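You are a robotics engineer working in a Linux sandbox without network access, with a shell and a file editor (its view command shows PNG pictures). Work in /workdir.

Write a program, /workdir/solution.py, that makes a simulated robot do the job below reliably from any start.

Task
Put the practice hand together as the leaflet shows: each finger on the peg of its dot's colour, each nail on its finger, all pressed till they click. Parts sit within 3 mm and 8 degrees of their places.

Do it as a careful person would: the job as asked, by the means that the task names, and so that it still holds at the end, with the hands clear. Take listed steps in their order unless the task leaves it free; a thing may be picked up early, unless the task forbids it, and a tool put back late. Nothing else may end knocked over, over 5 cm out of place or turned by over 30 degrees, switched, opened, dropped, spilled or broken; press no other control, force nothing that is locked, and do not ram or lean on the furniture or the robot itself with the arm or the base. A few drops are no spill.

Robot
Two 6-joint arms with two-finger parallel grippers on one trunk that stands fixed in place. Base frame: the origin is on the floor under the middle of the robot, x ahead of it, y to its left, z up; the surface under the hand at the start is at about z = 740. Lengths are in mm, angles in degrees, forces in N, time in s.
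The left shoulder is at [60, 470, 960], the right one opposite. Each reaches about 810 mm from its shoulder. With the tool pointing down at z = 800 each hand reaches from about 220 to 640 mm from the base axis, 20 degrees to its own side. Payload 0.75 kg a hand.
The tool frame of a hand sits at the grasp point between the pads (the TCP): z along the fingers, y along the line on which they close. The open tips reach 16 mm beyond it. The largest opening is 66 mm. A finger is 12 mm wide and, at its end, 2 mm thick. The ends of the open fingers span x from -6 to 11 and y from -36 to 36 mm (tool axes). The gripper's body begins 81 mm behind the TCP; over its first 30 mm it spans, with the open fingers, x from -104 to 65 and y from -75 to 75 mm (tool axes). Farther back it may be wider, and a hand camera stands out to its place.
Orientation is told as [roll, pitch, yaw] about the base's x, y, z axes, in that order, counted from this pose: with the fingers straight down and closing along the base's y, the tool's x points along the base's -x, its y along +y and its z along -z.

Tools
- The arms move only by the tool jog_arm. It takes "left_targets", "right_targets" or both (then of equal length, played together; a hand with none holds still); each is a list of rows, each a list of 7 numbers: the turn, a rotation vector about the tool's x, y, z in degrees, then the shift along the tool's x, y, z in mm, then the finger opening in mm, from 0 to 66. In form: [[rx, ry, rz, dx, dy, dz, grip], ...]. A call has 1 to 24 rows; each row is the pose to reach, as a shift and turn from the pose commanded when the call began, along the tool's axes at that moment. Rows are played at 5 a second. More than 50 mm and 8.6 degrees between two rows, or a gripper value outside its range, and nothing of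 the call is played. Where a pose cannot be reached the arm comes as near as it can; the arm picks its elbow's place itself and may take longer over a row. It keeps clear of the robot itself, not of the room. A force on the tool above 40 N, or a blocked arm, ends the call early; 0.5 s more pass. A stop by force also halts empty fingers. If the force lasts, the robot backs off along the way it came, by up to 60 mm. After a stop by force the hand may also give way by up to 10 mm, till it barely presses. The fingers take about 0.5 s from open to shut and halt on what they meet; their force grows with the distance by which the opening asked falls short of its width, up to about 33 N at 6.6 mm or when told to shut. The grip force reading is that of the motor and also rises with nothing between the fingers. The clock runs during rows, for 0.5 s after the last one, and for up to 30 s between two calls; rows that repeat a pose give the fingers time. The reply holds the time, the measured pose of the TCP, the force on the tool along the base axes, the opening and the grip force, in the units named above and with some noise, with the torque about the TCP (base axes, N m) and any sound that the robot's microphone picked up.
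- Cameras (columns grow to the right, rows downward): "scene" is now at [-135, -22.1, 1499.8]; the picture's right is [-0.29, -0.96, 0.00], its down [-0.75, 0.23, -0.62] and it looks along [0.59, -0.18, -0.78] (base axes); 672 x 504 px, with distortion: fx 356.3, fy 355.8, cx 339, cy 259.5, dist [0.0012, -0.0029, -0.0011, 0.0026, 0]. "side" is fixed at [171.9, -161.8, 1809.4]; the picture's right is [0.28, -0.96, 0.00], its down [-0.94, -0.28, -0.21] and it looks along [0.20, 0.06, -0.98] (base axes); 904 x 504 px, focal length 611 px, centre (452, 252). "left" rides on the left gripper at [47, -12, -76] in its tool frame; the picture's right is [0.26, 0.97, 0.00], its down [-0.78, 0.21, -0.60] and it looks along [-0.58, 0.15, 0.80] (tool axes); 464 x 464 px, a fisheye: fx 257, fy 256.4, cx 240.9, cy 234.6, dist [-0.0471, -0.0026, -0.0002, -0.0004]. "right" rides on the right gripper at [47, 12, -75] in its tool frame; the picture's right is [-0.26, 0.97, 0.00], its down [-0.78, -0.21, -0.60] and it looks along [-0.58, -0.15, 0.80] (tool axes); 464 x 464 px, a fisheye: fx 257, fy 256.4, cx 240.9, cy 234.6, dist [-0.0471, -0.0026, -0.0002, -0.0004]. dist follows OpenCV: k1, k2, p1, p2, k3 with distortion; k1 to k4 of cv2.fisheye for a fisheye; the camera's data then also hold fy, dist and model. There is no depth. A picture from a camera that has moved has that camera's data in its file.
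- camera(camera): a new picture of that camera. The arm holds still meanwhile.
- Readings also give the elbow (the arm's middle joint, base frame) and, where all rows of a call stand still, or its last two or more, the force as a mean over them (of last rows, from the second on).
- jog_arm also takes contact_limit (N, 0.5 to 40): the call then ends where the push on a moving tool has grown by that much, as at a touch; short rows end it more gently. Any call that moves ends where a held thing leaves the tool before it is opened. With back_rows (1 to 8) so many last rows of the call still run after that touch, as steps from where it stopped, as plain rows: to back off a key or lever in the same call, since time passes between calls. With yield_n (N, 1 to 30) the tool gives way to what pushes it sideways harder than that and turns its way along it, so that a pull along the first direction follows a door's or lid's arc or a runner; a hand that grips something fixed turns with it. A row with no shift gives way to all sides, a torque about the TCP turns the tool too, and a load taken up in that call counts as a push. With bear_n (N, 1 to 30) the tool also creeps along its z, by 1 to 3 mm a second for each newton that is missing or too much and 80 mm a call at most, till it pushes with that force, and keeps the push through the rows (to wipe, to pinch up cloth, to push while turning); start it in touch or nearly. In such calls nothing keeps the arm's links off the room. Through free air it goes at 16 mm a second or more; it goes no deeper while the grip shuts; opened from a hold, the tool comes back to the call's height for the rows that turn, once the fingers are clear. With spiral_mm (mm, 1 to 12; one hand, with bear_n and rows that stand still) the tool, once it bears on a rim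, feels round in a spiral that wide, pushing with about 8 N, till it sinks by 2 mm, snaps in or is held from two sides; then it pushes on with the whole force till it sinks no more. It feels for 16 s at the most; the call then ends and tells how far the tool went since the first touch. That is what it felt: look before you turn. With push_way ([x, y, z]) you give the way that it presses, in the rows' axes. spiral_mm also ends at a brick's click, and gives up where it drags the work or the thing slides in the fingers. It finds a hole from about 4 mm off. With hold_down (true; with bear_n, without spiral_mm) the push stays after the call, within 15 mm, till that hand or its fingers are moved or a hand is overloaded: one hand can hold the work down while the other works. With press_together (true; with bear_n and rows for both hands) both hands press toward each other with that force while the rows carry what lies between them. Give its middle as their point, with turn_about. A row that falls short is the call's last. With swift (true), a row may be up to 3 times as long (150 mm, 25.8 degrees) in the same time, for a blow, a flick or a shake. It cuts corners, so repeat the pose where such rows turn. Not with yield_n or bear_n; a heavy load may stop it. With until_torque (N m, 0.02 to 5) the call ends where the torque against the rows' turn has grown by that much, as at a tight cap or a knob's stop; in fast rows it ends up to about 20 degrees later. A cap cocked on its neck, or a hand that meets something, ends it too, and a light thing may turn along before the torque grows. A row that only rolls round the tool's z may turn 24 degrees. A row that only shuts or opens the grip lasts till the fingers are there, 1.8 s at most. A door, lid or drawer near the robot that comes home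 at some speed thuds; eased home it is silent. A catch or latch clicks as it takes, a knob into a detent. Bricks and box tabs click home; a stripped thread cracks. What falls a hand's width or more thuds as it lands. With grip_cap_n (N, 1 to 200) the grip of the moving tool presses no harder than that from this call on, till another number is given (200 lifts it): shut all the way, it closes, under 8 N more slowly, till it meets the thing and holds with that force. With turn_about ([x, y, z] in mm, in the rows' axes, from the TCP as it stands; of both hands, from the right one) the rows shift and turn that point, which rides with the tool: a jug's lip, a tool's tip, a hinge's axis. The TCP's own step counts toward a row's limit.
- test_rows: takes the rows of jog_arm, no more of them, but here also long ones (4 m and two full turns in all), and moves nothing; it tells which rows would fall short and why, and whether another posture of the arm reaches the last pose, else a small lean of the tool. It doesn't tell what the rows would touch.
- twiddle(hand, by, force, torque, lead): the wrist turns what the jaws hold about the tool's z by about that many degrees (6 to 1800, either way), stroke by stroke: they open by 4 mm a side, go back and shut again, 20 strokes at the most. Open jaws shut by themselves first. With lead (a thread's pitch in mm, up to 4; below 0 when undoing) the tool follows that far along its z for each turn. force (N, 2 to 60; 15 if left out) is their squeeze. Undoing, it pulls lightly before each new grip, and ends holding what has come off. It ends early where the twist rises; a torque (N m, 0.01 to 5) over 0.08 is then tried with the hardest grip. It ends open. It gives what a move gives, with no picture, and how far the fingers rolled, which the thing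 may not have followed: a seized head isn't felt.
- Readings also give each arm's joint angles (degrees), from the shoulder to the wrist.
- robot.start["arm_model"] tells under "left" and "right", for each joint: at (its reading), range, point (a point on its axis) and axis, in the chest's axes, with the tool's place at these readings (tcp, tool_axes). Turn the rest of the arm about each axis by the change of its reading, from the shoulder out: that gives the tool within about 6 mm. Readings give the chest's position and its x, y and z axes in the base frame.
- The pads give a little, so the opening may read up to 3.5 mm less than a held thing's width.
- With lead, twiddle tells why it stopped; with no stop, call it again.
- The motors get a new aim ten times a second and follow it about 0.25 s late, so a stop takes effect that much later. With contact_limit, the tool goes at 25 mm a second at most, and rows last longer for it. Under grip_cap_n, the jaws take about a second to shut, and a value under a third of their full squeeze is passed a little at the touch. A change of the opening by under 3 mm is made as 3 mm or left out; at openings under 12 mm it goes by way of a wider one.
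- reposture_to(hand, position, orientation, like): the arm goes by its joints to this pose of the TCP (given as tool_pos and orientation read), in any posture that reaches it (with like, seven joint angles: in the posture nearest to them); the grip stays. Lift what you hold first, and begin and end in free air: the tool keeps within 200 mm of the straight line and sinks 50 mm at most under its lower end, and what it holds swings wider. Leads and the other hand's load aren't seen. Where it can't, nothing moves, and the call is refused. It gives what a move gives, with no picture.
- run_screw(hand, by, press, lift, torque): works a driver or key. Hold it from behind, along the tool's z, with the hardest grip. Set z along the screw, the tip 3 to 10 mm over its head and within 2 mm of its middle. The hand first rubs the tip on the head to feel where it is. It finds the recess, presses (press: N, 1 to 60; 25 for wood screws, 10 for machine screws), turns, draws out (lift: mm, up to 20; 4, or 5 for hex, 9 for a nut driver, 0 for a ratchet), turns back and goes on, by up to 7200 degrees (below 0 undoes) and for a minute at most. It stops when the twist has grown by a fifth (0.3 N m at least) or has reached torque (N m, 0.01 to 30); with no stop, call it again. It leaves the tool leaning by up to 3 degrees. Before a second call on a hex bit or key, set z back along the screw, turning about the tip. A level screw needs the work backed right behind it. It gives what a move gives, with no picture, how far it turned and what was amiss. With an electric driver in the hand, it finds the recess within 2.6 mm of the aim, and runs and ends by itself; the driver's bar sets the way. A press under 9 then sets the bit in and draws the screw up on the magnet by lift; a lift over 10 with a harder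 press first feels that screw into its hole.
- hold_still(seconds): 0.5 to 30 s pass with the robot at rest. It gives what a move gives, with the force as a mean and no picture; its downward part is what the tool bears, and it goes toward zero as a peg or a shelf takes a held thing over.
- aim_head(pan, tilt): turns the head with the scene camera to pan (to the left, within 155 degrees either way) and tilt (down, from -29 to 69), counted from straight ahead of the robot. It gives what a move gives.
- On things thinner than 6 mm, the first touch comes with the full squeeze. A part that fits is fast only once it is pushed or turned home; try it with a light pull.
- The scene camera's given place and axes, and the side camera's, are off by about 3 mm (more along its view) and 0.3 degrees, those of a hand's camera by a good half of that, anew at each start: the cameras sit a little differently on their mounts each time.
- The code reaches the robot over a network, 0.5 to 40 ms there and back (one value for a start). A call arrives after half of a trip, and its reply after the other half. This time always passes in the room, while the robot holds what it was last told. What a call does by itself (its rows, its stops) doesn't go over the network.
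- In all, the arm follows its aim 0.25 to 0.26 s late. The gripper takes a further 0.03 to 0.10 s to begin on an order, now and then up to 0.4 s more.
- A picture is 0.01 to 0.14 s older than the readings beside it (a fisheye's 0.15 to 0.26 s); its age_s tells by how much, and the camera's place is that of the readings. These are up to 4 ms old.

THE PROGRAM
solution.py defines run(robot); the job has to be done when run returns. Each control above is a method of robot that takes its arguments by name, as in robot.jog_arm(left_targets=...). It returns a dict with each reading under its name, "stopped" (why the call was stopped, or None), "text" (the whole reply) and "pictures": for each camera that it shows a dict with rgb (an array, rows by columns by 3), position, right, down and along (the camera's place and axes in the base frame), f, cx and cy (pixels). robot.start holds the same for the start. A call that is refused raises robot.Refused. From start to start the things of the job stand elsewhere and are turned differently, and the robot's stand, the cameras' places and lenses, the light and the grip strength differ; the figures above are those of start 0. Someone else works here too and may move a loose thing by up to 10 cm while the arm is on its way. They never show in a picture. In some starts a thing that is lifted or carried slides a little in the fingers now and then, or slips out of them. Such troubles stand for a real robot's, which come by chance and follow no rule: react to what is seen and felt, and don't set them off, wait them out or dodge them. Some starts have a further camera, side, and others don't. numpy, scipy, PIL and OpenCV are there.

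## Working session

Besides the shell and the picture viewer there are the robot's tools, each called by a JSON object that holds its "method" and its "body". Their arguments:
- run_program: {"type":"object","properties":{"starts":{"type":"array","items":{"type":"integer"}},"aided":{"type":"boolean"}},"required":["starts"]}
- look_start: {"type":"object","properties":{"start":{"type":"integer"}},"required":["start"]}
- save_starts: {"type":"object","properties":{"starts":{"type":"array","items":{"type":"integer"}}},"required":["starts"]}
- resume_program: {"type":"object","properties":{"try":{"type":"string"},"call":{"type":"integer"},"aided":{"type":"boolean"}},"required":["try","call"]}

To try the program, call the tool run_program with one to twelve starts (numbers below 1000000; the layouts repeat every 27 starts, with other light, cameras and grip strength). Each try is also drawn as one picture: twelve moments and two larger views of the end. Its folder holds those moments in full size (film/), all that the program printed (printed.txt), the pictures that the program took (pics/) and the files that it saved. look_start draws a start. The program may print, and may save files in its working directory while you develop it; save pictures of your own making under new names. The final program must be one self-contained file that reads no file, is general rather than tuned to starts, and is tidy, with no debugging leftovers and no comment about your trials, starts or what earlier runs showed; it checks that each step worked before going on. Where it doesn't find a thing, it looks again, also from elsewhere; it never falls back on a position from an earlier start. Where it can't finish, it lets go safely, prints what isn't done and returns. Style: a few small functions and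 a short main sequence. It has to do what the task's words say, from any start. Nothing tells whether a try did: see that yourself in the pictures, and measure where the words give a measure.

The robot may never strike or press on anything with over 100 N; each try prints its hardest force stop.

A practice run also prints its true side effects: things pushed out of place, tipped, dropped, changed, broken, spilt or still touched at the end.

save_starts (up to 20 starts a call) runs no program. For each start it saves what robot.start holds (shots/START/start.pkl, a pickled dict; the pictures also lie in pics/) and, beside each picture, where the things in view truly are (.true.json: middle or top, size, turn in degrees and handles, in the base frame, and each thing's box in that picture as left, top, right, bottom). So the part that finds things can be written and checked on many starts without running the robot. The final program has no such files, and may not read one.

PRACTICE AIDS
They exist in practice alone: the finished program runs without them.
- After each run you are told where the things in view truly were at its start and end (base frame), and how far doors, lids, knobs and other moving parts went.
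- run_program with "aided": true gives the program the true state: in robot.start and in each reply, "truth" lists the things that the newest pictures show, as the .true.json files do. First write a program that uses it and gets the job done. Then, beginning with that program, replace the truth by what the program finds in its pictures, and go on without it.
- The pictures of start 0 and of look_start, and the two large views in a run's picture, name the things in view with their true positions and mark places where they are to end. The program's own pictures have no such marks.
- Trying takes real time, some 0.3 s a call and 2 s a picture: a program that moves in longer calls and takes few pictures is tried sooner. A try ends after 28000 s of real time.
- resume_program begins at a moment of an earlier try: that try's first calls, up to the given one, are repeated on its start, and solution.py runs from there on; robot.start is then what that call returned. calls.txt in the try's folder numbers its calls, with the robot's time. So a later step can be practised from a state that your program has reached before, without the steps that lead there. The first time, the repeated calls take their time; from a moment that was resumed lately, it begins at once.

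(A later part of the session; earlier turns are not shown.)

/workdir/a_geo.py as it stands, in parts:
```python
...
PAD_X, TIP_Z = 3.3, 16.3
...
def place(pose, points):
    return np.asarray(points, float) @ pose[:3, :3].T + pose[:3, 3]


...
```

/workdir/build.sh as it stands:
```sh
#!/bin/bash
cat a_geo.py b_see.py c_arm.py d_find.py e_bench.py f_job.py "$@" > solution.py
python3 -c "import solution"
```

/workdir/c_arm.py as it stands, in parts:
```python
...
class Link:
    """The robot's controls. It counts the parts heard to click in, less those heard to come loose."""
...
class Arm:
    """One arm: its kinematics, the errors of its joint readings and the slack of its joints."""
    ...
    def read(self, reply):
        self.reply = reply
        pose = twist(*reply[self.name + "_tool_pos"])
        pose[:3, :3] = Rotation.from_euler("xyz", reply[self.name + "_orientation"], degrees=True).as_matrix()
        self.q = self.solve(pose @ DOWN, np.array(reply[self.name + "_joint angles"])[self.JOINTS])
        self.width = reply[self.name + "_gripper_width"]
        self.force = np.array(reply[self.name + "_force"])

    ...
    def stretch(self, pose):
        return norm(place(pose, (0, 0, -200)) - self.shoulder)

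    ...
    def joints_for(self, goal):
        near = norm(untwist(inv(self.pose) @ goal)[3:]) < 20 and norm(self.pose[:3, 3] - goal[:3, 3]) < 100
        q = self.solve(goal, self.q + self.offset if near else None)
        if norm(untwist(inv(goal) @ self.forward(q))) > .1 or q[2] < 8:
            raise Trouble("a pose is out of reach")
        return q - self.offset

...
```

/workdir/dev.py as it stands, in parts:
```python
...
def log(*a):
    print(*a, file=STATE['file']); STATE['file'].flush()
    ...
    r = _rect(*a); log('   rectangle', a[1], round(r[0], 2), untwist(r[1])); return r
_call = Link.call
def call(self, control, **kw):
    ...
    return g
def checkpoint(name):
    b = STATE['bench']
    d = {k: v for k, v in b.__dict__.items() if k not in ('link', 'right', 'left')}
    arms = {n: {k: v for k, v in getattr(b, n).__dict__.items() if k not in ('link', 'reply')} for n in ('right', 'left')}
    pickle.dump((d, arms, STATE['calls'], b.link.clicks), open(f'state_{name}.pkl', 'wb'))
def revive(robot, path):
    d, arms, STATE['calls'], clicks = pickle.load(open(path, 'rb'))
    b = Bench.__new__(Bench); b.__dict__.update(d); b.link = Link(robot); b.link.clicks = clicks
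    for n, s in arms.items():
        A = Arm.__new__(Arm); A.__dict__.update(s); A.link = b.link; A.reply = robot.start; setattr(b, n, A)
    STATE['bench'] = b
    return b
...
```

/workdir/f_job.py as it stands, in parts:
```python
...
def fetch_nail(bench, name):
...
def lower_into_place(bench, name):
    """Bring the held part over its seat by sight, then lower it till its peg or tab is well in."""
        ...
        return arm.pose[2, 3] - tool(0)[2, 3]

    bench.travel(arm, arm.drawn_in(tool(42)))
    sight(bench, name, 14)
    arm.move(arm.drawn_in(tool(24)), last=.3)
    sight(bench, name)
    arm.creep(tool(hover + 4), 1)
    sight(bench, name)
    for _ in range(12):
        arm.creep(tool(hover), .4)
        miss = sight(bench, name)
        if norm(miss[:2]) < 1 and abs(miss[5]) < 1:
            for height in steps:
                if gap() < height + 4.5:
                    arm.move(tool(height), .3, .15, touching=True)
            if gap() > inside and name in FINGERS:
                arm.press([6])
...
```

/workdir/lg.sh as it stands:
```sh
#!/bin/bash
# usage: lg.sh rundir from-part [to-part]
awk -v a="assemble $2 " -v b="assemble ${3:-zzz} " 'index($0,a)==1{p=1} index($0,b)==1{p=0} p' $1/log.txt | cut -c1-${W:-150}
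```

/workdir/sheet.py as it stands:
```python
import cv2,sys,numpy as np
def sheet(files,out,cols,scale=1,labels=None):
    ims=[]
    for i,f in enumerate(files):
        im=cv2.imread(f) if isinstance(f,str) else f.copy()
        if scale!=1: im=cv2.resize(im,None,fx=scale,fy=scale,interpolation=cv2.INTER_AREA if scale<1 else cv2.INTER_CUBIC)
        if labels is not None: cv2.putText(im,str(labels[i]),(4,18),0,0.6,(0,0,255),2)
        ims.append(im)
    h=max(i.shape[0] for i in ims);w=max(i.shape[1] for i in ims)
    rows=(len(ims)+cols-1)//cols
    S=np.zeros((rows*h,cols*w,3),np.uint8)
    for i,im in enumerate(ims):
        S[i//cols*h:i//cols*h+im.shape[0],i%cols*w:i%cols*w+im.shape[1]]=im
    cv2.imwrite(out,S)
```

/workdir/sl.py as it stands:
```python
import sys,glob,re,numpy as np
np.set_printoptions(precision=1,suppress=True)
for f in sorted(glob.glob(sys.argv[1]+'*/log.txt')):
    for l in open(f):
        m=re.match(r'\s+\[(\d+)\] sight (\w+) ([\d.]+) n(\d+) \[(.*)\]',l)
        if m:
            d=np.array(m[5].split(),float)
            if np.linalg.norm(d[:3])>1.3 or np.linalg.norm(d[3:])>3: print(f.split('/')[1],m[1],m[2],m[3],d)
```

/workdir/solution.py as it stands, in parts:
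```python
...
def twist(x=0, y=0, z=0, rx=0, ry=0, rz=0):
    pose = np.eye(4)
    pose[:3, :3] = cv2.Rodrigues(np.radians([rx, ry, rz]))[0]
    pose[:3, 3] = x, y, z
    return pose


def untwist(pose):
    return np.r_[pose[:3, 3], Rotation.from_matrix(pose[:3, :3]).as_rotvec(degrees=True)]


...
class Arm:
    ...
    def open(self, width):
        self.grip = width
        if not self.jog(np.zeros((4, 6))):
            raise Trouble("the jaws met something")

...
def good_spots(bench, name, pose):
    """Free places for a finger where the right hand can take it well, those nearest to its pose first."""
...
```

View /workdir/view/b.png

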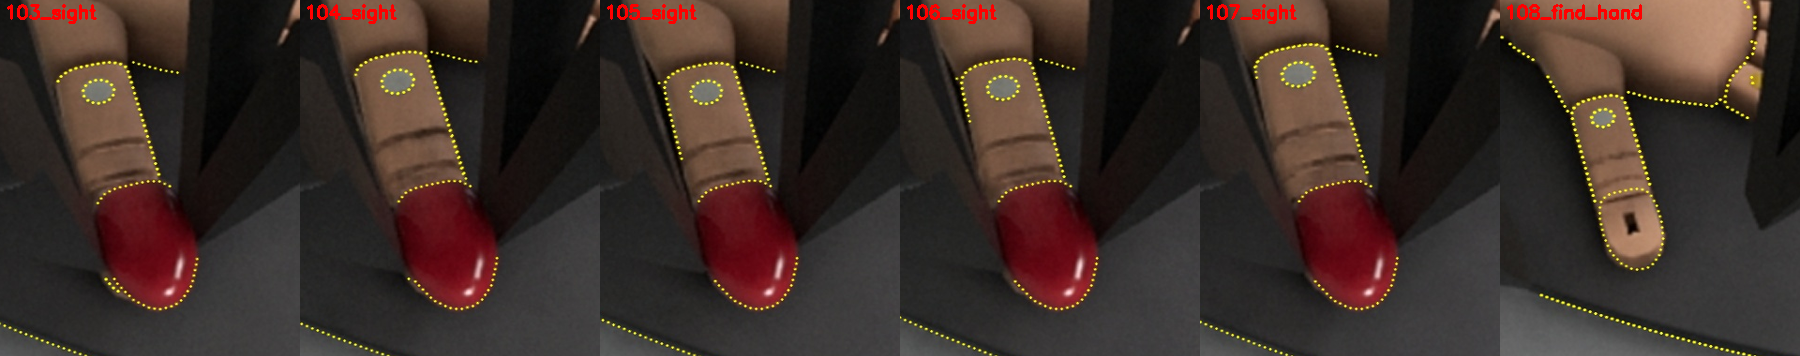

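```bash
cd /workdir; ls runs/031_start1003/pics | sed -n '50,56p'; ls runs/031_start1010/pics | tail -5; ls runs/031_start1010/film; python3 - <<'EOF'
import glob,cv2
from sheet import sheet
f=[]
for s,ids in ((1003,(51,52)),(1005,(46,47))):
    for i in ids: f+=glob.glob(f'runs/031_start{s}/ov_{i:03d}_*.jpg')
print(f)
sheet(f,'view/a.png',2,.8,f)
EOF
```

```text
099_right.png
1000_right.json
1000_right.png
1003_right.json
1003_right.png
1006_left.json
1006_left.png
746_scene.png
748_right.json
748_right.png
750_right.json
750_right.png
00_0s.png
01_53s.png
02_130s.png
03_197s.png
04_304s.png
05_436s.png
06_665s.png
07_821s.png
08_987s.png
09_1036s.png
10_1180s.png
11_1215s.png
['runs/031_start1003/ov_051_locate_finger.jpg', 'runs/031_start1003/ov_052_locate_finger.jpg', 'runs/031_start1005/ov_046_locate_finger.jpg', 'runs/031_start1005/ov_047_locate_finger.jpg']
```

View /workdir/view/a.png

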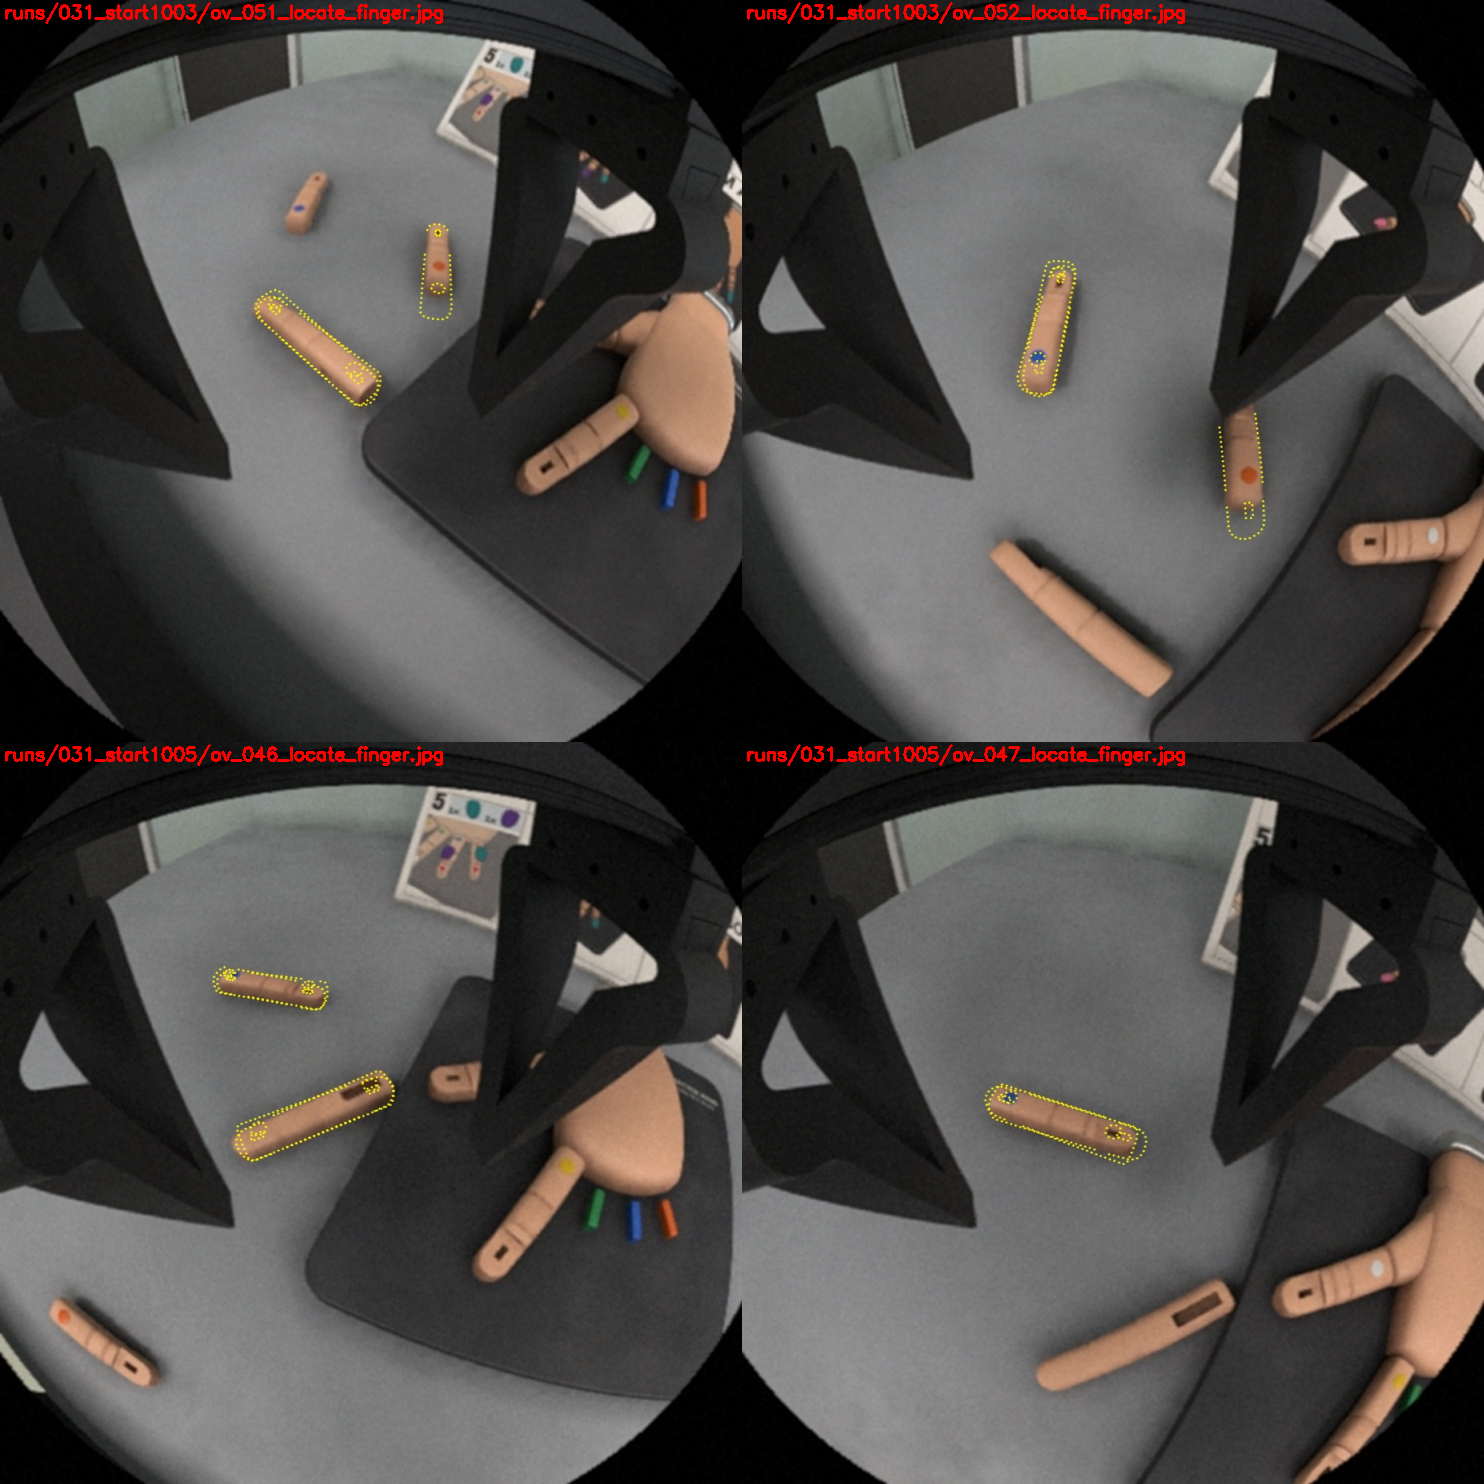

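View /workdir/runs/031_start1010/film.png

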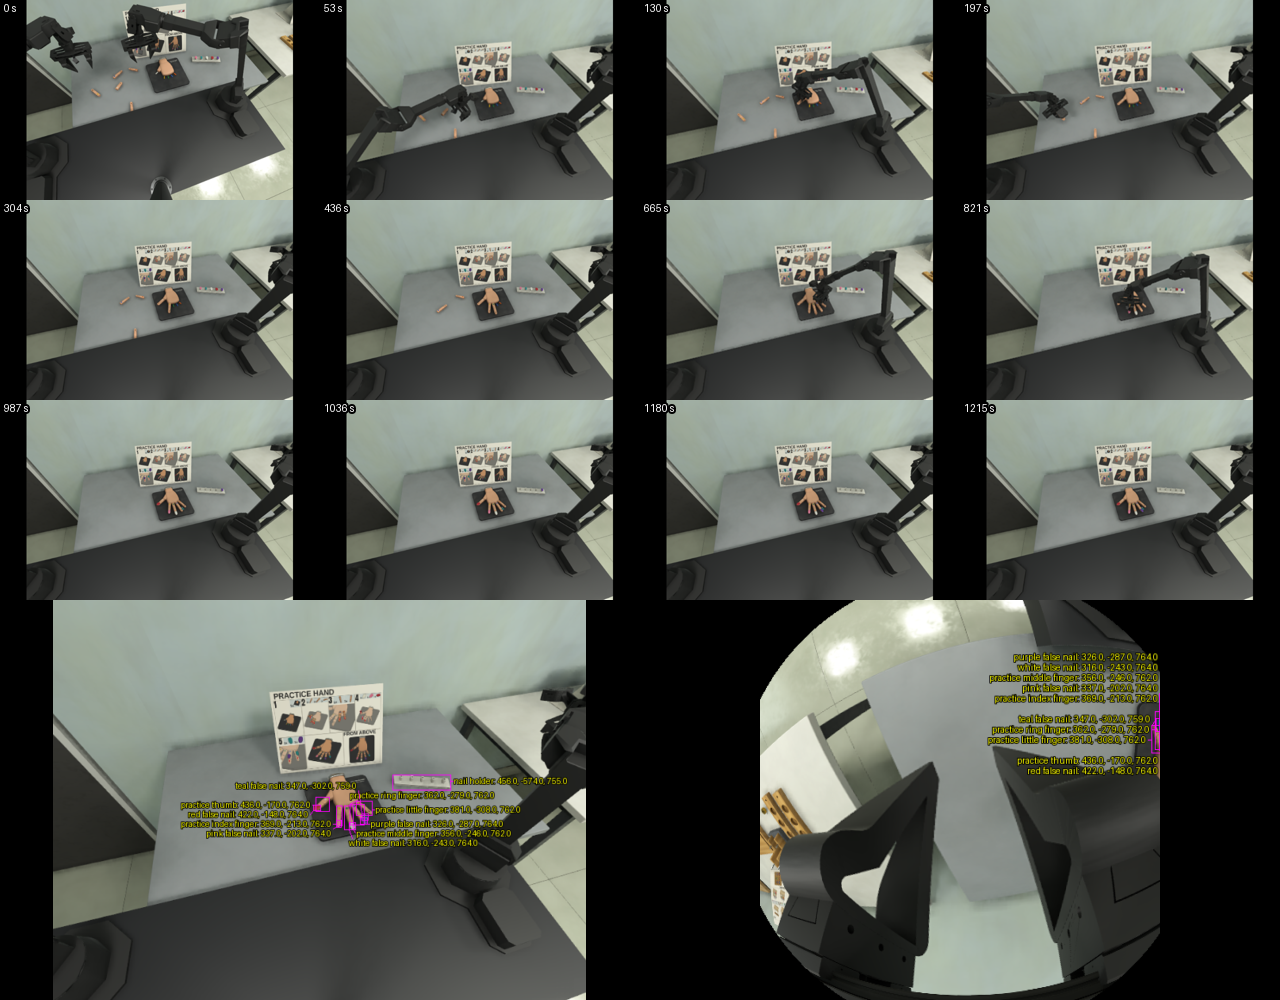

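```bash
cd /workdir; W=200 ./lg.sh runs/031_start1002 middle little | grep -v "find_hand\|rectangle\|locate_f\|pick_f" | head -60; W=170 ./lg.sh runs/031_start1002 purple | grep -v "find_hand" | head -50
```

```text
assemble middle call 170 clock 297.6 real 241
   [38] survey base 0.99 n159 [ 0.09 -1.64 -0.    0.01  0.02  0.05]
fetch_finger middle call 173 clock 303.6 real 245
   at [366.82  21.25 740.48   0.     0.   -67.25]
relay middle call 176 clock 310.5 real 249
plan_relay middle call 176 clock 310.5 real 249
   plan left [-36.62   0.    19.3    0.     0.     0.  ] 30.0 [350.   0. 740.   0.   0. -60.]
take_hold left call 183 clock 325.7 real 259
   width 16.0 off [1.83 0.58 0.84 0.14 0.28 0.36]
put_down left call 190 clock 340.2 real 267
   at [337.46   6.89 740.42   0.     0.   -59.29]
take_hold right call 205 clock 372.6 real 289
   width 17.2 off [ 1.23  0.84 -0.31 -0.24  0.22  0.01]
lower_into_place middle call 212 clock 386.9 real 298
   [45] sight middle 0.82 n173 [-0.31 -1.02  0.82  0.24 -0.25 -0.45]
      miss [ 0.59  0.09 43.72  0.98 -0.28 -1.12] hold [-26.38  -0.09   2.98  -0.48   0.03   0.46]
   [46] sight middle 0.81 n173 [ 0.01  0.02 -0.01  0.05  0.02 -0.01]
      miss [-3.05  1.19 23.46  0.41  0.39 -0.46] hold [-26.39  -0.11   2.98  -0.54   0.01   0.47]
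   [47] sight middle 0.82 n173 [-0.03 -0.02 -0.14  0.06  0.24 -0.03]
      miss [-0.25  0.86 10.9   0.27  0.11 -0.22] hold [-26.38  -0.1    3.    -0.6   -0.22   0.5 ]
   [48] sight middle 0.81 n173 [ 0.02  0.03 -0.01  0.01  0.02  0.03]
      miss [ 0.24  0.27  6.45  0.12 -0.05 -0.03] hold [-26.4   -0.12   3.01  -0.61  -0.24   0.47]
   [49] sight middle 0.83 n172 [ 0.    0.05 -0.05  0.03 -0.02  0.05]
      miss [-0.19  0.19  1.14  0.09  0.1   0.29] hold [-26.4   -0.14   3.06  -0.64  -0.22   0.42]
let_go middle right call 226 clock 407.5 real 323
press_home middle call 228 clock 411.9 real 326
       236 ['press', 'press_home'] [437.9, -344.1, 787.6] F [-1.6, -0.2, 11.0] w 0.0 
       237 ['press', 'press_home'] [438.4, -344.3, 786.7] F [1.5, 0.5, 16.2] w 0.0 ['heard: snap']
       238 ['press', 'press_home'] [438.3, -344.4, 787.1] F [2.5, 2.1, 3.7] w 0.0 
is_in_place middle call 239 clock 432.8 real 340
   [50] is_in_place middle 0.98 n160 [ 0.05  0.17 -0.26 -0.12  0.25  0.23]
   [50] find_play other 0.98 n160 [ 0.04  0.14 -0.01 -0.    0.    0.24]
   -> True clicks 3 of 3 []
assemble ring call 241 clock 434.4 real 342
   [51] survey base 0.99 n179 [ 0.06 -1.62 -0.    0.01  0.02  0.06]
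fetch_finger ring call 244 clock 440.0 real 346
   at [ 356.83  -64.7   740.99   -0.     -0.   -178.52]
take_hold right call 251 clock 454.2 real 355
   width 16.8 off [ 0.35  0.71  0.96 -0.16  0.23 -0.02]
lower_into_place ring call 258 clock 468.6 real 364
   [55] sight ring 0.82 n158 [-0.49 -0.78  1.4   0.08 -0.26 -0.2 ]
      miss [ 5.33  3.22 44.81  0.74 -0.66 -0.17] hold [-27.08  -0.06   3.68  -0.24   0.03   0.19]
   [56] sight ring 0.82 n158 [-0.   -0.07  0.1  -0.17 -0.05 -0.04]
      miss [ 0.22  2.34 26.02  0.54 -0.38 -0.16] hold [-27.07  -0.02   3.6   -0.06   0.08   0.23]
   [57] sight ring 0.82 n158 [ 0.01  0.06  0.    0.14 -0.06  0.03]
      miss [-0.46  0.62  9.69  0.1   0.02 -0.01] hold [-27.08  -0.06   3.63  -0.2    0.14   0.2 ]
   [58] sight ring 0.84 n158 [-0.    0.04 -0.04  0.12  0.04  0.02]
      miss [ 0.6   0.99  6.92  0.21 -0.12  0.  ] hold [-27.08  -0.08   3.65  -0.32   0.1    0.18]
   [59] sight ring 0.84 n158 [ 0.03 -0.02 -0.   -0.11 -0.09  0.02]
      miss [ 0.98  0.19  6.56 -0.1  -0.27  0.17] hold [-27.11  -0.06   3.69  -0.21   0.19   0.16]
   [60] sight ring 0.84 n157 [-0.01  0.03 -0.01 -0.05  0.05  0.02]
      miss [-0.13  0.61  1.59  0.04  0.04 -0.08] hold [-27.1   -0.08   3.68  -0.16   0.14   0.15]
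let_go ring right call 282 clock 508.3 real 408
press_home ring call 284 clock 512.7 real 410
       292 ['press', 'press_home'] [438.6, -371.1, 787.1] F [-0.2, -0.7, 14.0] w 0.0 
       293 ['press', 'press_home'] [438.6, -371.1, 786.9] F [0.5, -0.1, 16.6] w 0.0 
       294 ['press', 'press_home'] [438.6, -371.5, 786.1] F [1.9, -0.2, 23.4] w 0.0 ['heard: snap']
       295 ['press', 'press_home'] [438.1, -371.6, 786.9] F [0.7, -0.3, -0.7] w 0.0 
is_in_place ring call 296 clock 534.4 real 425
   [61] is_in_place ring 0.97 n150 [ 0.13  0.13 -0.37  0.07  0.06 -0.42]
assemble purple call 564 clock 1010.0 real 821
fetch_nail purple call 564 clock 1010.0 real 821
   [115] find_holder other 0.89 n159 [ 0.58  0.73 -0.39 -0.2   0.03  0.12]
   [116] find_holder other 0.96 n166 [ 1.16  0.02 -0.13 -0.27  0.11 -0.03]
   [117] find_holder other 0.98 n166 [ 0.4   1.   -0.03 -0.34  0.19 -0.08]
take_hold right call 570 clock 1017.9 real 827
   width 14.3 off [-1.62 -1.06 -2.89  0.12 -0.15 -0.04]
lower_into_place purple call 579 clock 1036.2 real 838
   [118] sight purple 0.97 n32 [ 0.01  0.76  0.44 -0.01 -2.98  0.07]
   [118] find_play other 0.93 n55 [-0.03  0.04 -0.   -0.    0.    0.34]
      miss [ 1.9  -1.61 44.55 -0.29 -4.   -0.29] hold [-2.9   0.34 -4.17  0.13  3.12 -0.11]
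   [119] sight purple 0.94 n33 [-0.07  0.17  0.21  0.08 -0.34  0.39]
   [119] find_play other 0.88 n56 [-0.11  0.    0.01  0.   -0.    0.01]
      miss [ 1.72 -1.36 27.21 -0.23 -1.08  0.46] hold [-2.85  0.19 -4.37  0.06  3.47 -0.51]
   [120] sight purple 1.00 n34 [-0.08  0.05  0.25  0.03 -0.92  0.16]
   [120] find_play other 0.75 n57 [-0.07  0.02  0.   -0.   -0.    0.01]
      miss [-0.04  0.39 13.45  0.03 -0.99  0.27] hold [-2.84  0.14 -4.57  0.02  4.39 -0.66]
   [121] sight purple 0.97 n34 [-0.04  0.04  0.09  0.08  0.13  0.14]
   [121] find_play other 0.77 n57 [-0.02  0.02  0.   -0.    0.    0.07]
      miss [ 0.05 -0.06  9.71 -0.02  0.11  0.19] hold [-2.79  0.11 -4.67 -0.06  4.25 -0.8 ]
       596 ['feel', 'lower_into_place'] [384.5, -382.1, 780.9] F [-7.7, -3.1, 7.0] w 14.3 ['the right tool went since the first touch: [2.2, 0.6, -1.1]']
       597 ['relax', 'feel'] [384.4, -382.2, 780.9] F [-1.7, 1.2, 6.1] w 14.3 
   [122] sight purple 1.00 n34 [-0.01  0.02  0.04  0.06  0.79  0.19]
   [122] find_play other 0.80 n58 [ 0.06  0.05  0.01 -0.    0.    0.07]
      miss [ 1.65  0.38  4.42  0.07  1.54 -0.16] hold [-2.72  0.09 -4.74 -0.1   3.46 -0.99]
   [123] sight purple 0.97 n34 [-0.01  0.01  0.08  0.04  0.36  0.03]
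   [123] find_play other 0.84 n56 [-0.03  0.    0.   -0.   -0.   -0.03]
      miss [ 0.24 -1.29 10.34 -0.11  0.17  0.11] hold [-2.68  0.07 -4.84 -0.14  3.1  -1.02]
   [124] sight purple 0.97 n34 [-0.11  0.03  0.    0.02  0.68  0.04]
   [124] find_play other 0.80 n56 [-0.05  0.06 -0.   -0.   -0.    0.06]
      miss [-0.57 -0.09  9.43  0.05  0.72  0.18] hold [-2.51  0.04 -4.88 -0.14  2.42 -1.07]
       612 ['feel', 'lower_into_place'] [384.4, -383.2, 781.3] F [-2.1, 4.4, 6.8] w 14.3 ['the right tool went since the first touch: [2.8, 0.8, -0.5]']
       613 ['relax', 'feel'] [384.3, -382.8, 781.4] F [-0.4, 0.8, 3.4] w 14.3 
   [125] sight purple 0.88 n34 [-0.07 -0.01  0.39 -0.02 -2.19  0.03]
   [125] find_play other 0.78 n60 [-0.05  0.04  0.    0.   -0.   -0.02]
      miss [ 1.48 -0.74  4.91  0.1  -1.81  0.78] hold [-2.64  0.06 -5.17 -0.14  4.6  -1.1 ]
   [126] sight purple 0.97 n34 [-0.    0.02  0.21  0.04 -0.77  0.02]
   [126] find_play other 0.78 n58 [-0.02  0.04  0.   -0.    0.    0.02]
      miss [ 0.14 -0.07  9.61 -0.05 -0.82  0.23] hold [-2.71  0.04 -5.34 -0.19  5.37 -1.11]
       623 ['feel', 'lower_into_place'] [383.2, -383.4, 780.8] F [-1.3, 2.6, 7.8] w 14.3 ['the right tool went since the first touch: [1.3, -0.2, -0.4]']
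       624 ['relax', 'feel'] [383.2, -383.2, 781.0] F [-1.5, 1.2, 3.2] w 14.3 
   [127] sight purple 1.00 n33 [ 0.01 -0.07  0.26  0.01 -1.45 -0.12]
   [127] find_play other 0.79 n56 [-0.02  0.06 -0.   -0.   -0.    0.22]
      miss [ 0.01 -0.42  5.13  0.21 -2.63 -0.61] hold [-2.85  0.1  -5.54 -0.22  6.82 -1.  ]
   [128] sight purple 1.00 n33 [-0.05 -0.    0.07  0.01  0.03 -0.  ]
   [128] find_play other 0.81 n57 [ 0.05  0.07  0.   -0.    0.    0.14]
      miss [-0.01  0.18  9.28  0.02 -0.04  0.02] hold [-2.8   0.1  -5.61 -0.22  6.79 -0.99]
       633 ['feel', 'lower_into_place'] [382.5, -384.0, 780.9] F [5.0, 3.6, 6.1] w 14.3 ['the right tool went since the first touch: [-0.7, -0.6, 0.1]']
       634 ['relax', 'feel'] [382.4, -383.9, 781.0] F [-0.6, 0.7, 1.1] w 14.3 
   [129] sight purple 1.00 n33 [ 0.02  0.02  0.21  0.01 -0.78  0.  ]
```

```bash
cd /workdir; python3 sl.py runs/031 | grep -v "1002 1[2-9][0-9]\|1002 2"; echo; for d in runs/031_* runs/029_*; do echo -n "$d: "; grep -A1 "^take_hold" $d/log.txt | grep width | sed 's/.*off \[//; s/\]//' | awk '{printf "%.1f ", sqrt($1*$1+$2*$2+$3*$3)} END {print ""}'; done; grep -h "out of reach," runs/031*/log.txt | cut -c1-220 | head
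```

```text
031_start1001 35 index 0.79 [-0.3  1.5  0.  -1.   1.   0.6]
031_start1001 93 pink 1.00 [ 0.9 -0.3  0.5 -0.1 -3.  -0.1]
031_start1001 126 purple 1.00 [ 0.4  1.3  0.4 -0.  -2.2 -0. ]
031_start1002 31 index 0.78 [ 0.  -1.8  0.1  0.5 -0.4 -0.6]
031_start1002 45 middle 0.82 [-0.3 -1.   0.8  0.2 -0.2 -0.5]
031_start1002 55 ring 0.82 [-0.5 -0.8  1.4  0.1 -0.3 -0.2]
031_start1002 69 little 0.78 [-0.4  0.4  1.2  0.1  0.1 -0.1]
031_start1002 71 little 0.79 [ 0.7 -0.1  1.2 -0.6 -3.4  0.2]
031_start1003 37 index 0.75 [-0.5  0.2  1.3 -0.4  0.4 -0.3]
031_start1003 38 index 0.81 [ 0.5  0.  -0.3 -0.1 -3.2 -0.1]
031_start1003 99 ring 0.82 [ 0.6 -0.1  0.8 -0.3 -3.3 -0.1]
031_start1003 141 teal 0.84 [ 0.9  1.3  0.3 -0.  -2.2 -0.2]
031_start1003 150 purple 0.91 [-0.8  1.5  0.2  0.  -1.  -0.1]
031_start1004 30 index 0.72 [-1.7  1.1  0.5 -0.8  0.8  0.1]
031_start1004 67 little 0.77 [-0.5  1.2  0.6 -0.6  0.2  0.1]
031_start1004 101 red 0.93 [-0.7  1.3 -0.2  0.   0.6 -0.4]
031_start1006 55 ring 0.79 [-0.1 -0.6  1.4  0.5 -0.1 -0.3]
031_start1006 87 white 0.91 [-0.   0.1  0.5 -0.  -3.2 -0.1]
031_start1006 116 teal 0.97 [-1.6  0.5 -0.1 -0.   0.  -0.3]
031_start1007 68 little 0.75 [-0.2  0.6  1.2 -0.3 -0.1 -0.1]
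031_start1007 121 index 0.79 [ 1.1  2.3  0.7 -1.8 -0.1 -0.4]
031_start1008 45 middle 0.81 [ 1.3 -0.2  1.6 -0.2 -0.3 -0.3]
031_start1008 104 purple 0.92 [-0.3  1.4  0.  -0.  -0.3 -0.1]
031_start1009 61 ring 0.82 [ 0.  -0.4  1.3  0.1 -0.5 -0.2]
031_start1009 74 little 0.78 [-0.1  1.1  1.7 -0.5  0.7 -0.2]
031_start1010 19 thumb 0.68 [ 0.2  0.5 -4.1 -0.2 -0.9 -0.3]
031_start1010 32 index 0.81 [ 0.5 -0.2 -0.1 -0.4 -3.4  0.2]
031_start1010 44 middle 0.82 [-0.1 -1.5  1.   0.  -1.  -0.5]
031_start1010 63 ring 0.80 [ 1.  -0.4  2.1 -0.2 -5.3 -0.8]
031_start1010 84 white 0.86 [ 0.3 -0.1  0.4 -0.  -3.4 -0.1]
031_start1011 56 ring 0.82 [ 0.4 -0.9  1.2  0.2 -1.1 -0.5]
031_start1011 80 white 0.82 [-0.2  1.9 -0.3 -0.1  0.3 -0.5]
031_start1011 139 purple 1.00 [-1.3  0.2  0.3  0.  -1.2  0.1]

runs/031_start1000: 0.8 2.4 0.3 0.8 1.5 0.7 0.5 2.4 2.5 0.8 0.8 0.2 
runs/031_start1001: 1.1 0.9 0.7 3.4 0.4 1.0 1.2 1.3 0.8 1.2 0.9 0.2 0.9 0.6 1.8 
runs/031_start1002: 1.0 0.5 1.1 1.7 2.1 1.5 1.2 6.9 0.7 1.3 1.9 1.1 0.4 3.5 
runs/031_start1003: 0.5 1.1 0.3 1.1 0.6 0.6 0.8 2.4 2.0 0.6 0.9 1.7 1.8 
runs/031_start1004: 3.0 0.6 0.1 5.8 0.3 0.7 3.4 1.2 0.4 0.6 2.0 0.8 0.8 
runs/031_start1005: 0.7 0.4 0.5 0.8 0.6 0.8 1.1 0.3 0.5 0.3 1.0 0.1 
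runs/031_start1006: 1.2 0.7 2.1 2.2 0.5 0.8 2.0 1.1 1.2 0.5 1.2 1.3 0.8 0.5 
runs/031_start1007: 0.9 1.0 1.0 0.2 0.8 0.8 0.5 0.5 1.0 0.8 0.4 4.9 0.4 0.5 
runs/031_start1008: 3.8 1.6 0.3 0.4 0.9 1.0 1.9 0.9 1.7 0.8 0.9 1.2 0.8 0.6 1.7 
runs/031_start1009: 0.9 1.3 1.7 1.4 0.7 0.5 1.0 0.8 1.6 0.6 1.4 1.4 0.5 0.4 
runs/031_start1010: 1.3 0.6 0.4 1.7 3.0 0.6 1.8 4.6 0.5 0.9 1.0 2.0 0.5 0.3 
runs/031_start1011: 0.6 0.6 1.0 0.1 0.2 0.9 1.3 1.0 1.2 2.3 1.1 1.7 0.7 0.9 
runs/029_start100: 1.3 0.6 1.1 0.6 1.5 0.9 0.8 0.6 0.8 0.9 0.9 0.6 0.7 0.7 0.4 
runs/029_start101: 0.9 0.8 3.6 3.1 0.8 0.3 3.1 1.9 0.6 0.9 0.7 1.3 0.6 
runs/029_start102: 0.9 0.7 0.8 0.3 0.5 0.7 0.6 0.4 0.8 3.3 0.6 0.5 2.0 0.5 1.1 
runs/029_start103: 0.7 1.1 1.3 0.3 1.3 0.4 1.9 4.6 0.6 0.3 0.4 0.6 0.6 0.5 
runs/029_start104: 1.2 3.0 0.5 2.7 0.6 0.5 2.3 0.7 0.8 0.5 1.0 1.9 0.7 0.2 
runs/029_start105: 2.3 0.4 0.6 1.0 0.8 0.7 0.9 0.3 0.7 0.8 0.5 1.5 0.9 
runs/029_start106: 1.7 0.6 4.3 2.5 0.4 1.3 0.8 1.2 1.4 1.2 2.2 1.5 1.1 0.9 
runs/029_start107: 1.1 1.6 0.3 0.5 1.6 0.2 1.2 1.9 1.4 0.4 1.5 0.7 1.6 0.7 
       214 ['move', 'creep'] [249.8, -126.6, 761.0] F [-0.5, 0.5, 0.9] w 30.0 ['right hand out of reach, approached as far as the arm can: row 7 (row 7: the arm would meet the robo']
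```

```bash
cd /workdir; python3 - <<'EOF'
import glob,cv2
from sheet import sheet
f=[]
for s,ids in ((1000,(76,78,79)),(1001,(28,30,32))):
    for i in ids: f+=glob.glob(f'runs/031_start{s}/ov_{i:03d}_*.jpg')
sheet(f,'view/a.png',3,.62,f)
EOF
W=200 ./lg.sh runs/031_start1001 index middle | sed -n '28,40p'; grep "rectangle 52" runs/031_start1000/log.txt | head -8;  W=200 ./lg.sh runs/031_start1009 thumb index | grep -v calibr | head -40
```

```text
TROUBLE the jaws missed the part call 133
   rectangle 52 0.39 [ 367.76 -466.46  740.      0.      0.    -33.  ]
   rectangle 250 0.16 [ 476. -154.  740.    0.    0.    0.]
   [31] survey base 0.95 n136 [-0.61  2.66  0.01 -0.   -0.02 -0.2 ]
fetch_finger index call 139 clock 274.4 real 205
locate_finger index call 139 clock 274.4 real 205
   [32] locate_finger index 0.77 n52 [ 2.9   0.26 -0.47 -0.    0.01  2.35]
   [32] locate_finger index 0.35 n49 [-3.05  2.62  0.35 -0.   -0.    2.67]
   [32] locate_finger index 0.94 n77 [-2.18 -0.09 -1.37 -0.03 -0.03  0.21]
   at [287.09  53.22 738.63   0.     0.    90.21]
pick_finger index right call 141 clock 280.2 real 209
   [33] pick_finger index 0.94 n157 [ 0.54 -0.73 -0.44 -0.05 -0.07  0.01]
   [34] pick_finger index 0.95 n168 [ 0.45  0.64  0.17 -0.06 -0.06 -0.02]
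   rectangle 52 0.23 [ 400.31 -504.62  740.      0.      0.     36.  ]
   rectangle 52 0.2 [ 396.5  -505.59  740.      0.      0.     39.  ]
   rectangle 52 0.22 [ 402.75 -503.15  740.      0.      0.     33.  ]
   rectangle 52 0.23 [ 396.5  -505.59  740.      0.      0.     39.  ]
   rectangle 52 0.24 [ 396.5  -505.59  740.      0.      0.     39.  ]
   rectangle 52 0.22 [ 368.2  -260.92  740.      0.      0.     60.  ]
   rectangle 52 0.23 [ 396.5  -505.59  740.      0.      0.     39.  ]
   rectangle 52 0.24 [ 402.23 -502.01  740.      0.      0.     30.  ]
assemble thumb call 2 clock None real 2
   rectangle 52 0.35 [ 347.4  -600.42  740.      0.      0.     12.  ]
   rectangle 250 0.27 [ 416. -300.  740.    0.    0.    0.]
   [2] survey base 0.99 n152 [ 1.6   1.34 -0.01  0.02  0.03 -0.07]
fetch_finger thumb call 6 clock 11.1 real 8
locate_finger thumb call 6 clock 11.1 real 8
   [7] locate_finger thumb 0.79 n29 [ 5.17 -1.47  0.8  -0.   -0.   -1.1 ]
   at [ 587.89 -112.21  740.8     0.      0.     22.86]
relay thumb call 16 clock 27.6 real 23
plan_relay thumb call 16 clock 27.6 real 23
   plan right [-29.38   0.    20.85   0.   -15.     0.  ] 30.0 [ 440. -120.  740.    0.    0.    0.]
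pick_finger thumb right call 16 clock 27.6 real 23
   [8] pick_finger thumb 0.42 n114 [ 0.16 -0.68 -0.25 -0.   -0.02  0.44]
TROUBLE the thumb finger is not where it was call 19
   rectangle 52 0.31 [ 347.4  -600.42  740.      0.      0.     12.  ]
   rectangle 250 0.27 [ 416. -298.  740.    0.    0.    0.]
   [9] survey base 1.00 n152 [ 1.65 -0.62 -0.01  0.02  0.03 -0.07]
fetch_finger thumb call 25 clock 41.0 real 32
locate_finger thumb call 25 clock 41.0 real 32
   [10] locate_finger thumb 0.24 n62 [ 0.22  2.2  -0.22  0.   -0.    3.2 ]
   [10] locate_finger thumb 0.32 n62 [ 0.67  2.99 -0.1  -0.    0.    2.69]
   [10] locate_finger thumb 0.37 n27 [-4.45 -2.61 -0.3  -0.   -0.    5.97]
   [10] locate_finger thumb 0.34 n36 [ 0.19  1.76  0.11 -0.    0.    0.02]
   [11] locate_finger thumb 0.88 n26 [ 5.25 -0.17  0.79 -0.01  0.    2.01]
   at [ 587.98 -111.99  740.79    0.      0.     23.81]
relay thumb call 29 clock 48.5 real 38
plan_relay thumb call 29 clock 48.5 real 38
   plan right [-29.38   0.    20.85   0.   -15.     0.  ] 30.0 [ 440. -120.  740.    0.    0.    0.]
pick_finger thumb right call 29 clock 48.5 real 38
   [12] pick_finger thumb 0.48 n101 [-0.36  1.11  0.72 -0.01 -0.01  0.95]
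TROUBLE the thumb finger is not where it was call 32
   rectangle 52 0.32 [ 347.4  -600.42  740.      0.      0.     12.  ]
   rectangle 250 0.27 [ 416. -300.  740.    0.    0.    0.]
   [13] survey base 0.99 n152 [ 1.6   1.38 -0.01  0.02  0.03 -0.07]
fetch_finger thumb call 38 clock 61.9 real 50
locate_finger thumb call 38 clock 61.9 real 50
   [14] locate_finger thumb 0.33 n63 [-5.35  1.97 -0.67  0.    0.    0.89]
   [14] locate_finger thumb 0.33 n60 [ 0.38 -2.54 -0.4  -0.   -0.01 -2.1 ]
   [14] locate_finger thumb 0.91 n23 [-4.   -1.39 -0.22 -0.    0.01 14.  ]
   [14] locate_finger thumb 0.34 n35 [ 0.09  1.53  0.12 -0.    0.   -0.06]
```

View /workdir/view/a.png

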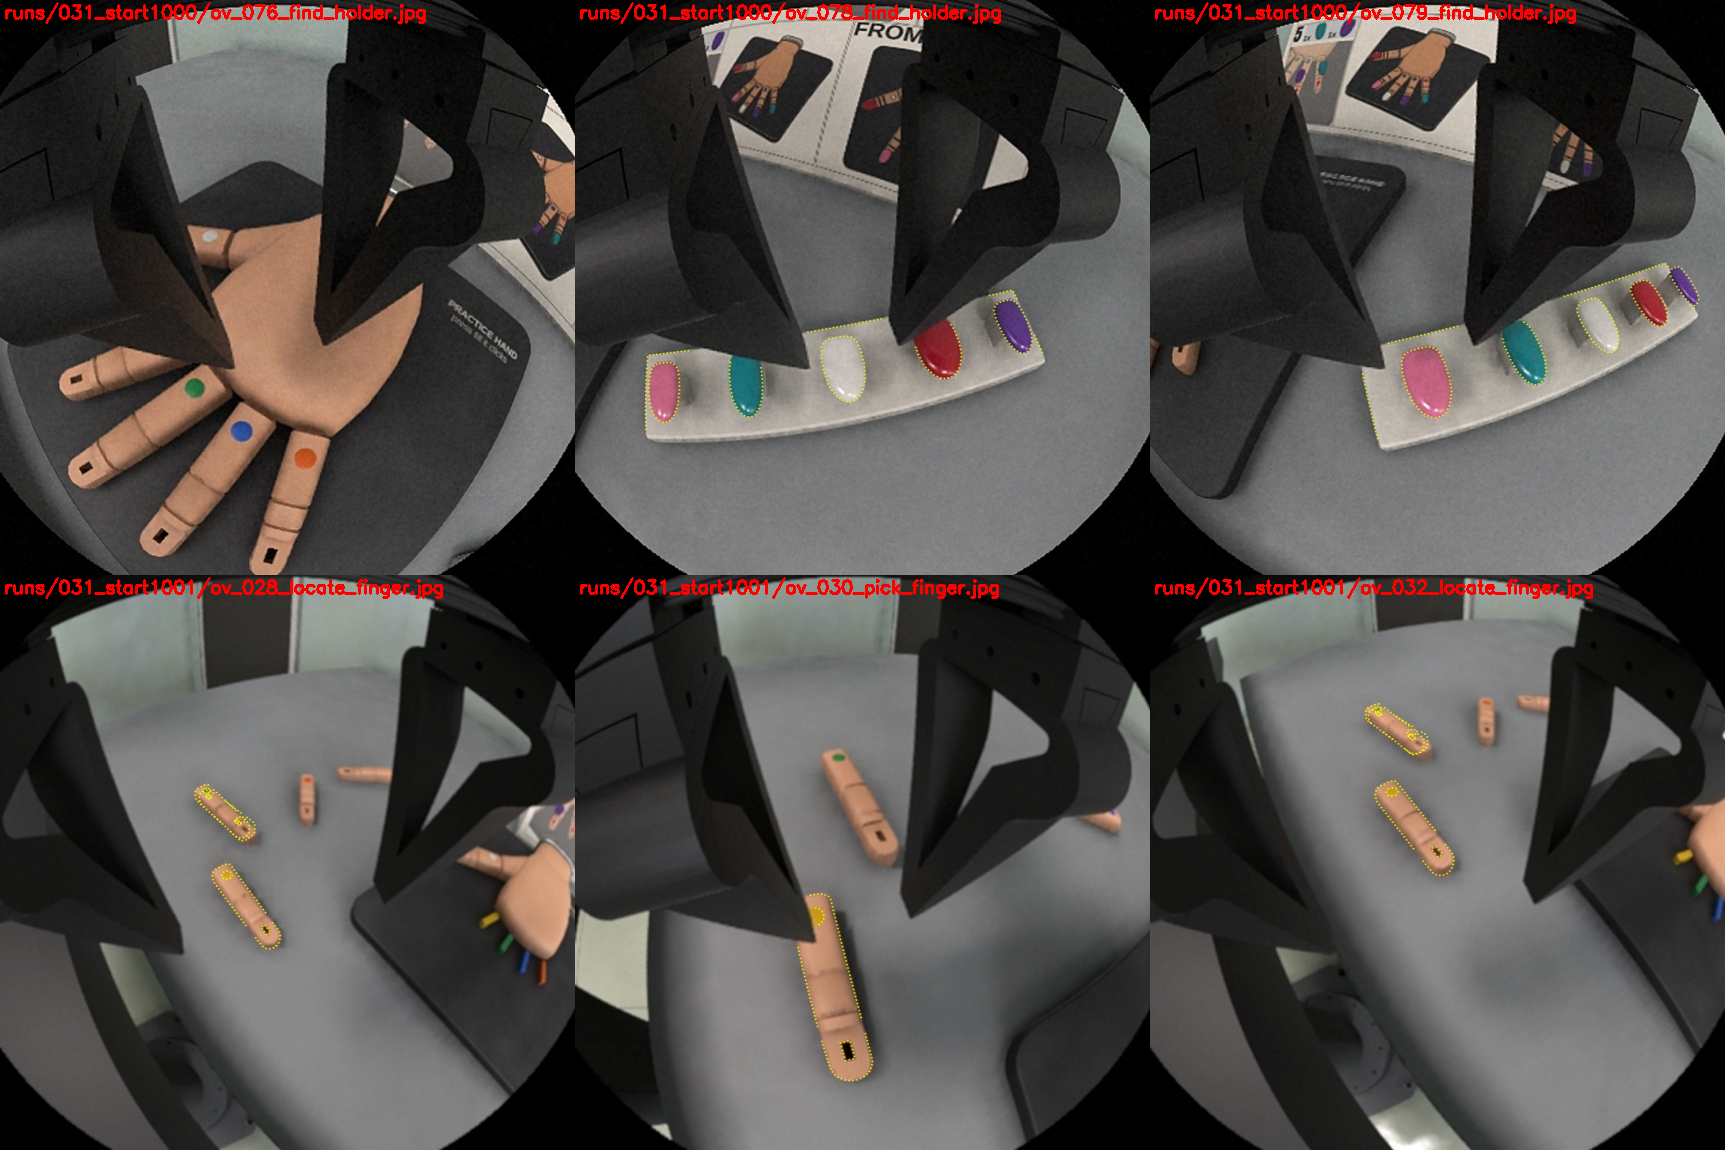

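```bash
cd /workdir; ./build.sh dev.py; cat > off.py <<'EOF'
from solution import *
import solution as S
class Fake:
    class Refused(Exception): pass
    start=None
def bench_of(run,part):
    return revive(Fake,f'/workdir/runs/{run}/state_{part}.pkl')
STATE['file']=open('/dev/stdout','w')
EOF
cat > y4.py <<'EOF'
from off import *
for run,pose in (('031_start1007',twist(494.15,28.43,740.6,rz=49.88)),('031_start1008',twist(437,98,740.7,rz=-164.4))):
    b=bench_of(run,'index')
    print([(untwist(m).round(),round(l)) for m,l in b.loose]); print(untwist(b.base),untwist(b.holder),b.leaflet is not None and untwist(b.leaflet))
    sp=good_spots(b,'thumb',pose); print(len(sp),[untwist(s).round()[[0,1,5]] for s in sp])
EOF
python3 y4.py
```

```text
[(array([357., 208., 740.,   0.,   0., 124.]), 79), (array([383., -16., 740.,   0.,   0.,  30.]), 68)]
[ 423.91 -200.77  753.69   -0.11   -0.15    0.13] [ 362.96 -511.22  769.      0.      0.    -36.  ] [ 631.   -158.    740.      0.      0.     -3.09]
39 [array([350.,  30.,  30.]), array([320.,  30.,  60.]), array([320.,  30.,  30.]), array([320.,  30.,   0.]), array([320.,   0.,  30.]), array([320.,   0.,   0.]), array([320.,   0., -30.]), array([320.,   0., -60.]), array([320., -30.,   0.]), array([320.,   0., -90.]), array([ 320.,    0., -120.]), array([290.,  30.,  60.]), array([290.,  30.,  30.]), array([290.,  30.,  90.]), array([290.,  30.,   0.]), array([290.,   0.,  60.]), array([290.,   0.,  30.]), array([290.,  60.,  60.]), array([290.,  60.,  30.]), array([290.,  60.,  90.]), array([290.,   0.,   0.]), array([290.,  30., -30.]), array([290.,  60., 120.]), array([290.,   0., -30.]), array([290., -30.,  30.]), array([290.,   0., -60.]), array([290., -30.,   0.]), array([290., -30., -30.]), array([290.,   0., -90.]), array([290.,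 -30., -60.]), array([ 290.,    0., -120.]), array([290., -30., -90.]), array([ 290.,  -30., -120.]), array([260.,  30., 120.]), array([260.,  60., 120.]), array([ 260.,   30., -120.]), array([ 260.,    0., -120.]), array([ 260.,  -30., -120.]), array([ 260.,  -60., -120.])]
[(array([356., 312., 740.,   0.,   0.,  74.]), 85), (array([320.,  32., 740.,   0.,   0., -90.]), 68)]
[ 418.96 -149.04  754.09   -0.05   -0.06    0.06] [ 344. -448.  769.    0.    0.    0.] [ 674.   -185.    740.      0.      0.     -1.12]
0 []
```

```bash
cd /workdir; python3 - <<'EOF'
s=open('dev.py').read()
s=s.replace("_call = Link.call","""_move = Arm.move
def move(self, goal, *a, **k):
    q0, aim0 = self.q, self.aim
    _move(self, goal, *a, **k)
    if STATE.get('moves', True):
        log('         mv', sys._getframe(1).f_code.co_name, self.name[0], 'miss', place(self.pose, (0, 0, TIP_Z)) - place(goal, (0, 0, TIP_Z)), 'st', round(self.stretch(goal)), 'want', (self.joints_for(goal) - q0)[:3], 'short', (self.joints_for(goal) - self.q), 'aim-q', (self.aim - self.q)[:3], 'lead', self.lead[:3], 'slack', self.slack[:3])
Arm.move = move
_call = Link.call""",1)
s=s.replace("def checkpoint(name):\n","def checkpoint(name):\n    import os\n    if os.path.exists(f'state_{name}.pkl'): name += '2'\n")
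open('dev.py','w').write(s)
EOF
cat > z2.py <<'EOF'
def main(robot):
    bench = revive(robot, '/workdir/runs/031_start1002/state_purple.pkl')
    arm = bench.right
    fetch_nail(bench, 'purple')
    lower_into_place(bench, 'purple')
EOF
sed -i 's/for _ in range(12):/for _ in range(4):/' f_job.py; ./build.sh dev.py z2.py; sed -i 's/for _ in range(4):/for _ in range(12):/' f_job.py; grep -n "range(12)" f_job.py; grep -n "^assemble" runs/031_start1002/log.txt
```

```text
209:    for _ in range(12):
3:assemble thumb call 2 clock None real 2
68:assemble index call 81 clock 135.1 real 111
137:assemble middle call 170 clock 297.6 real 241
192:assemble ring call 241 clock 434.4 real 342
237:assemble little call 298 clock 535.9 real 427
293:assemble white call 368 clock 670.6 real 536
347:assemble pink call 432 clock 786.6 real 633
393:assemble red call 482 clock 874.9 real 708
435:assemble teal call 524 clock 944.1 real 764
476:assemble purple call 564 clock 1010.0 real 821
```

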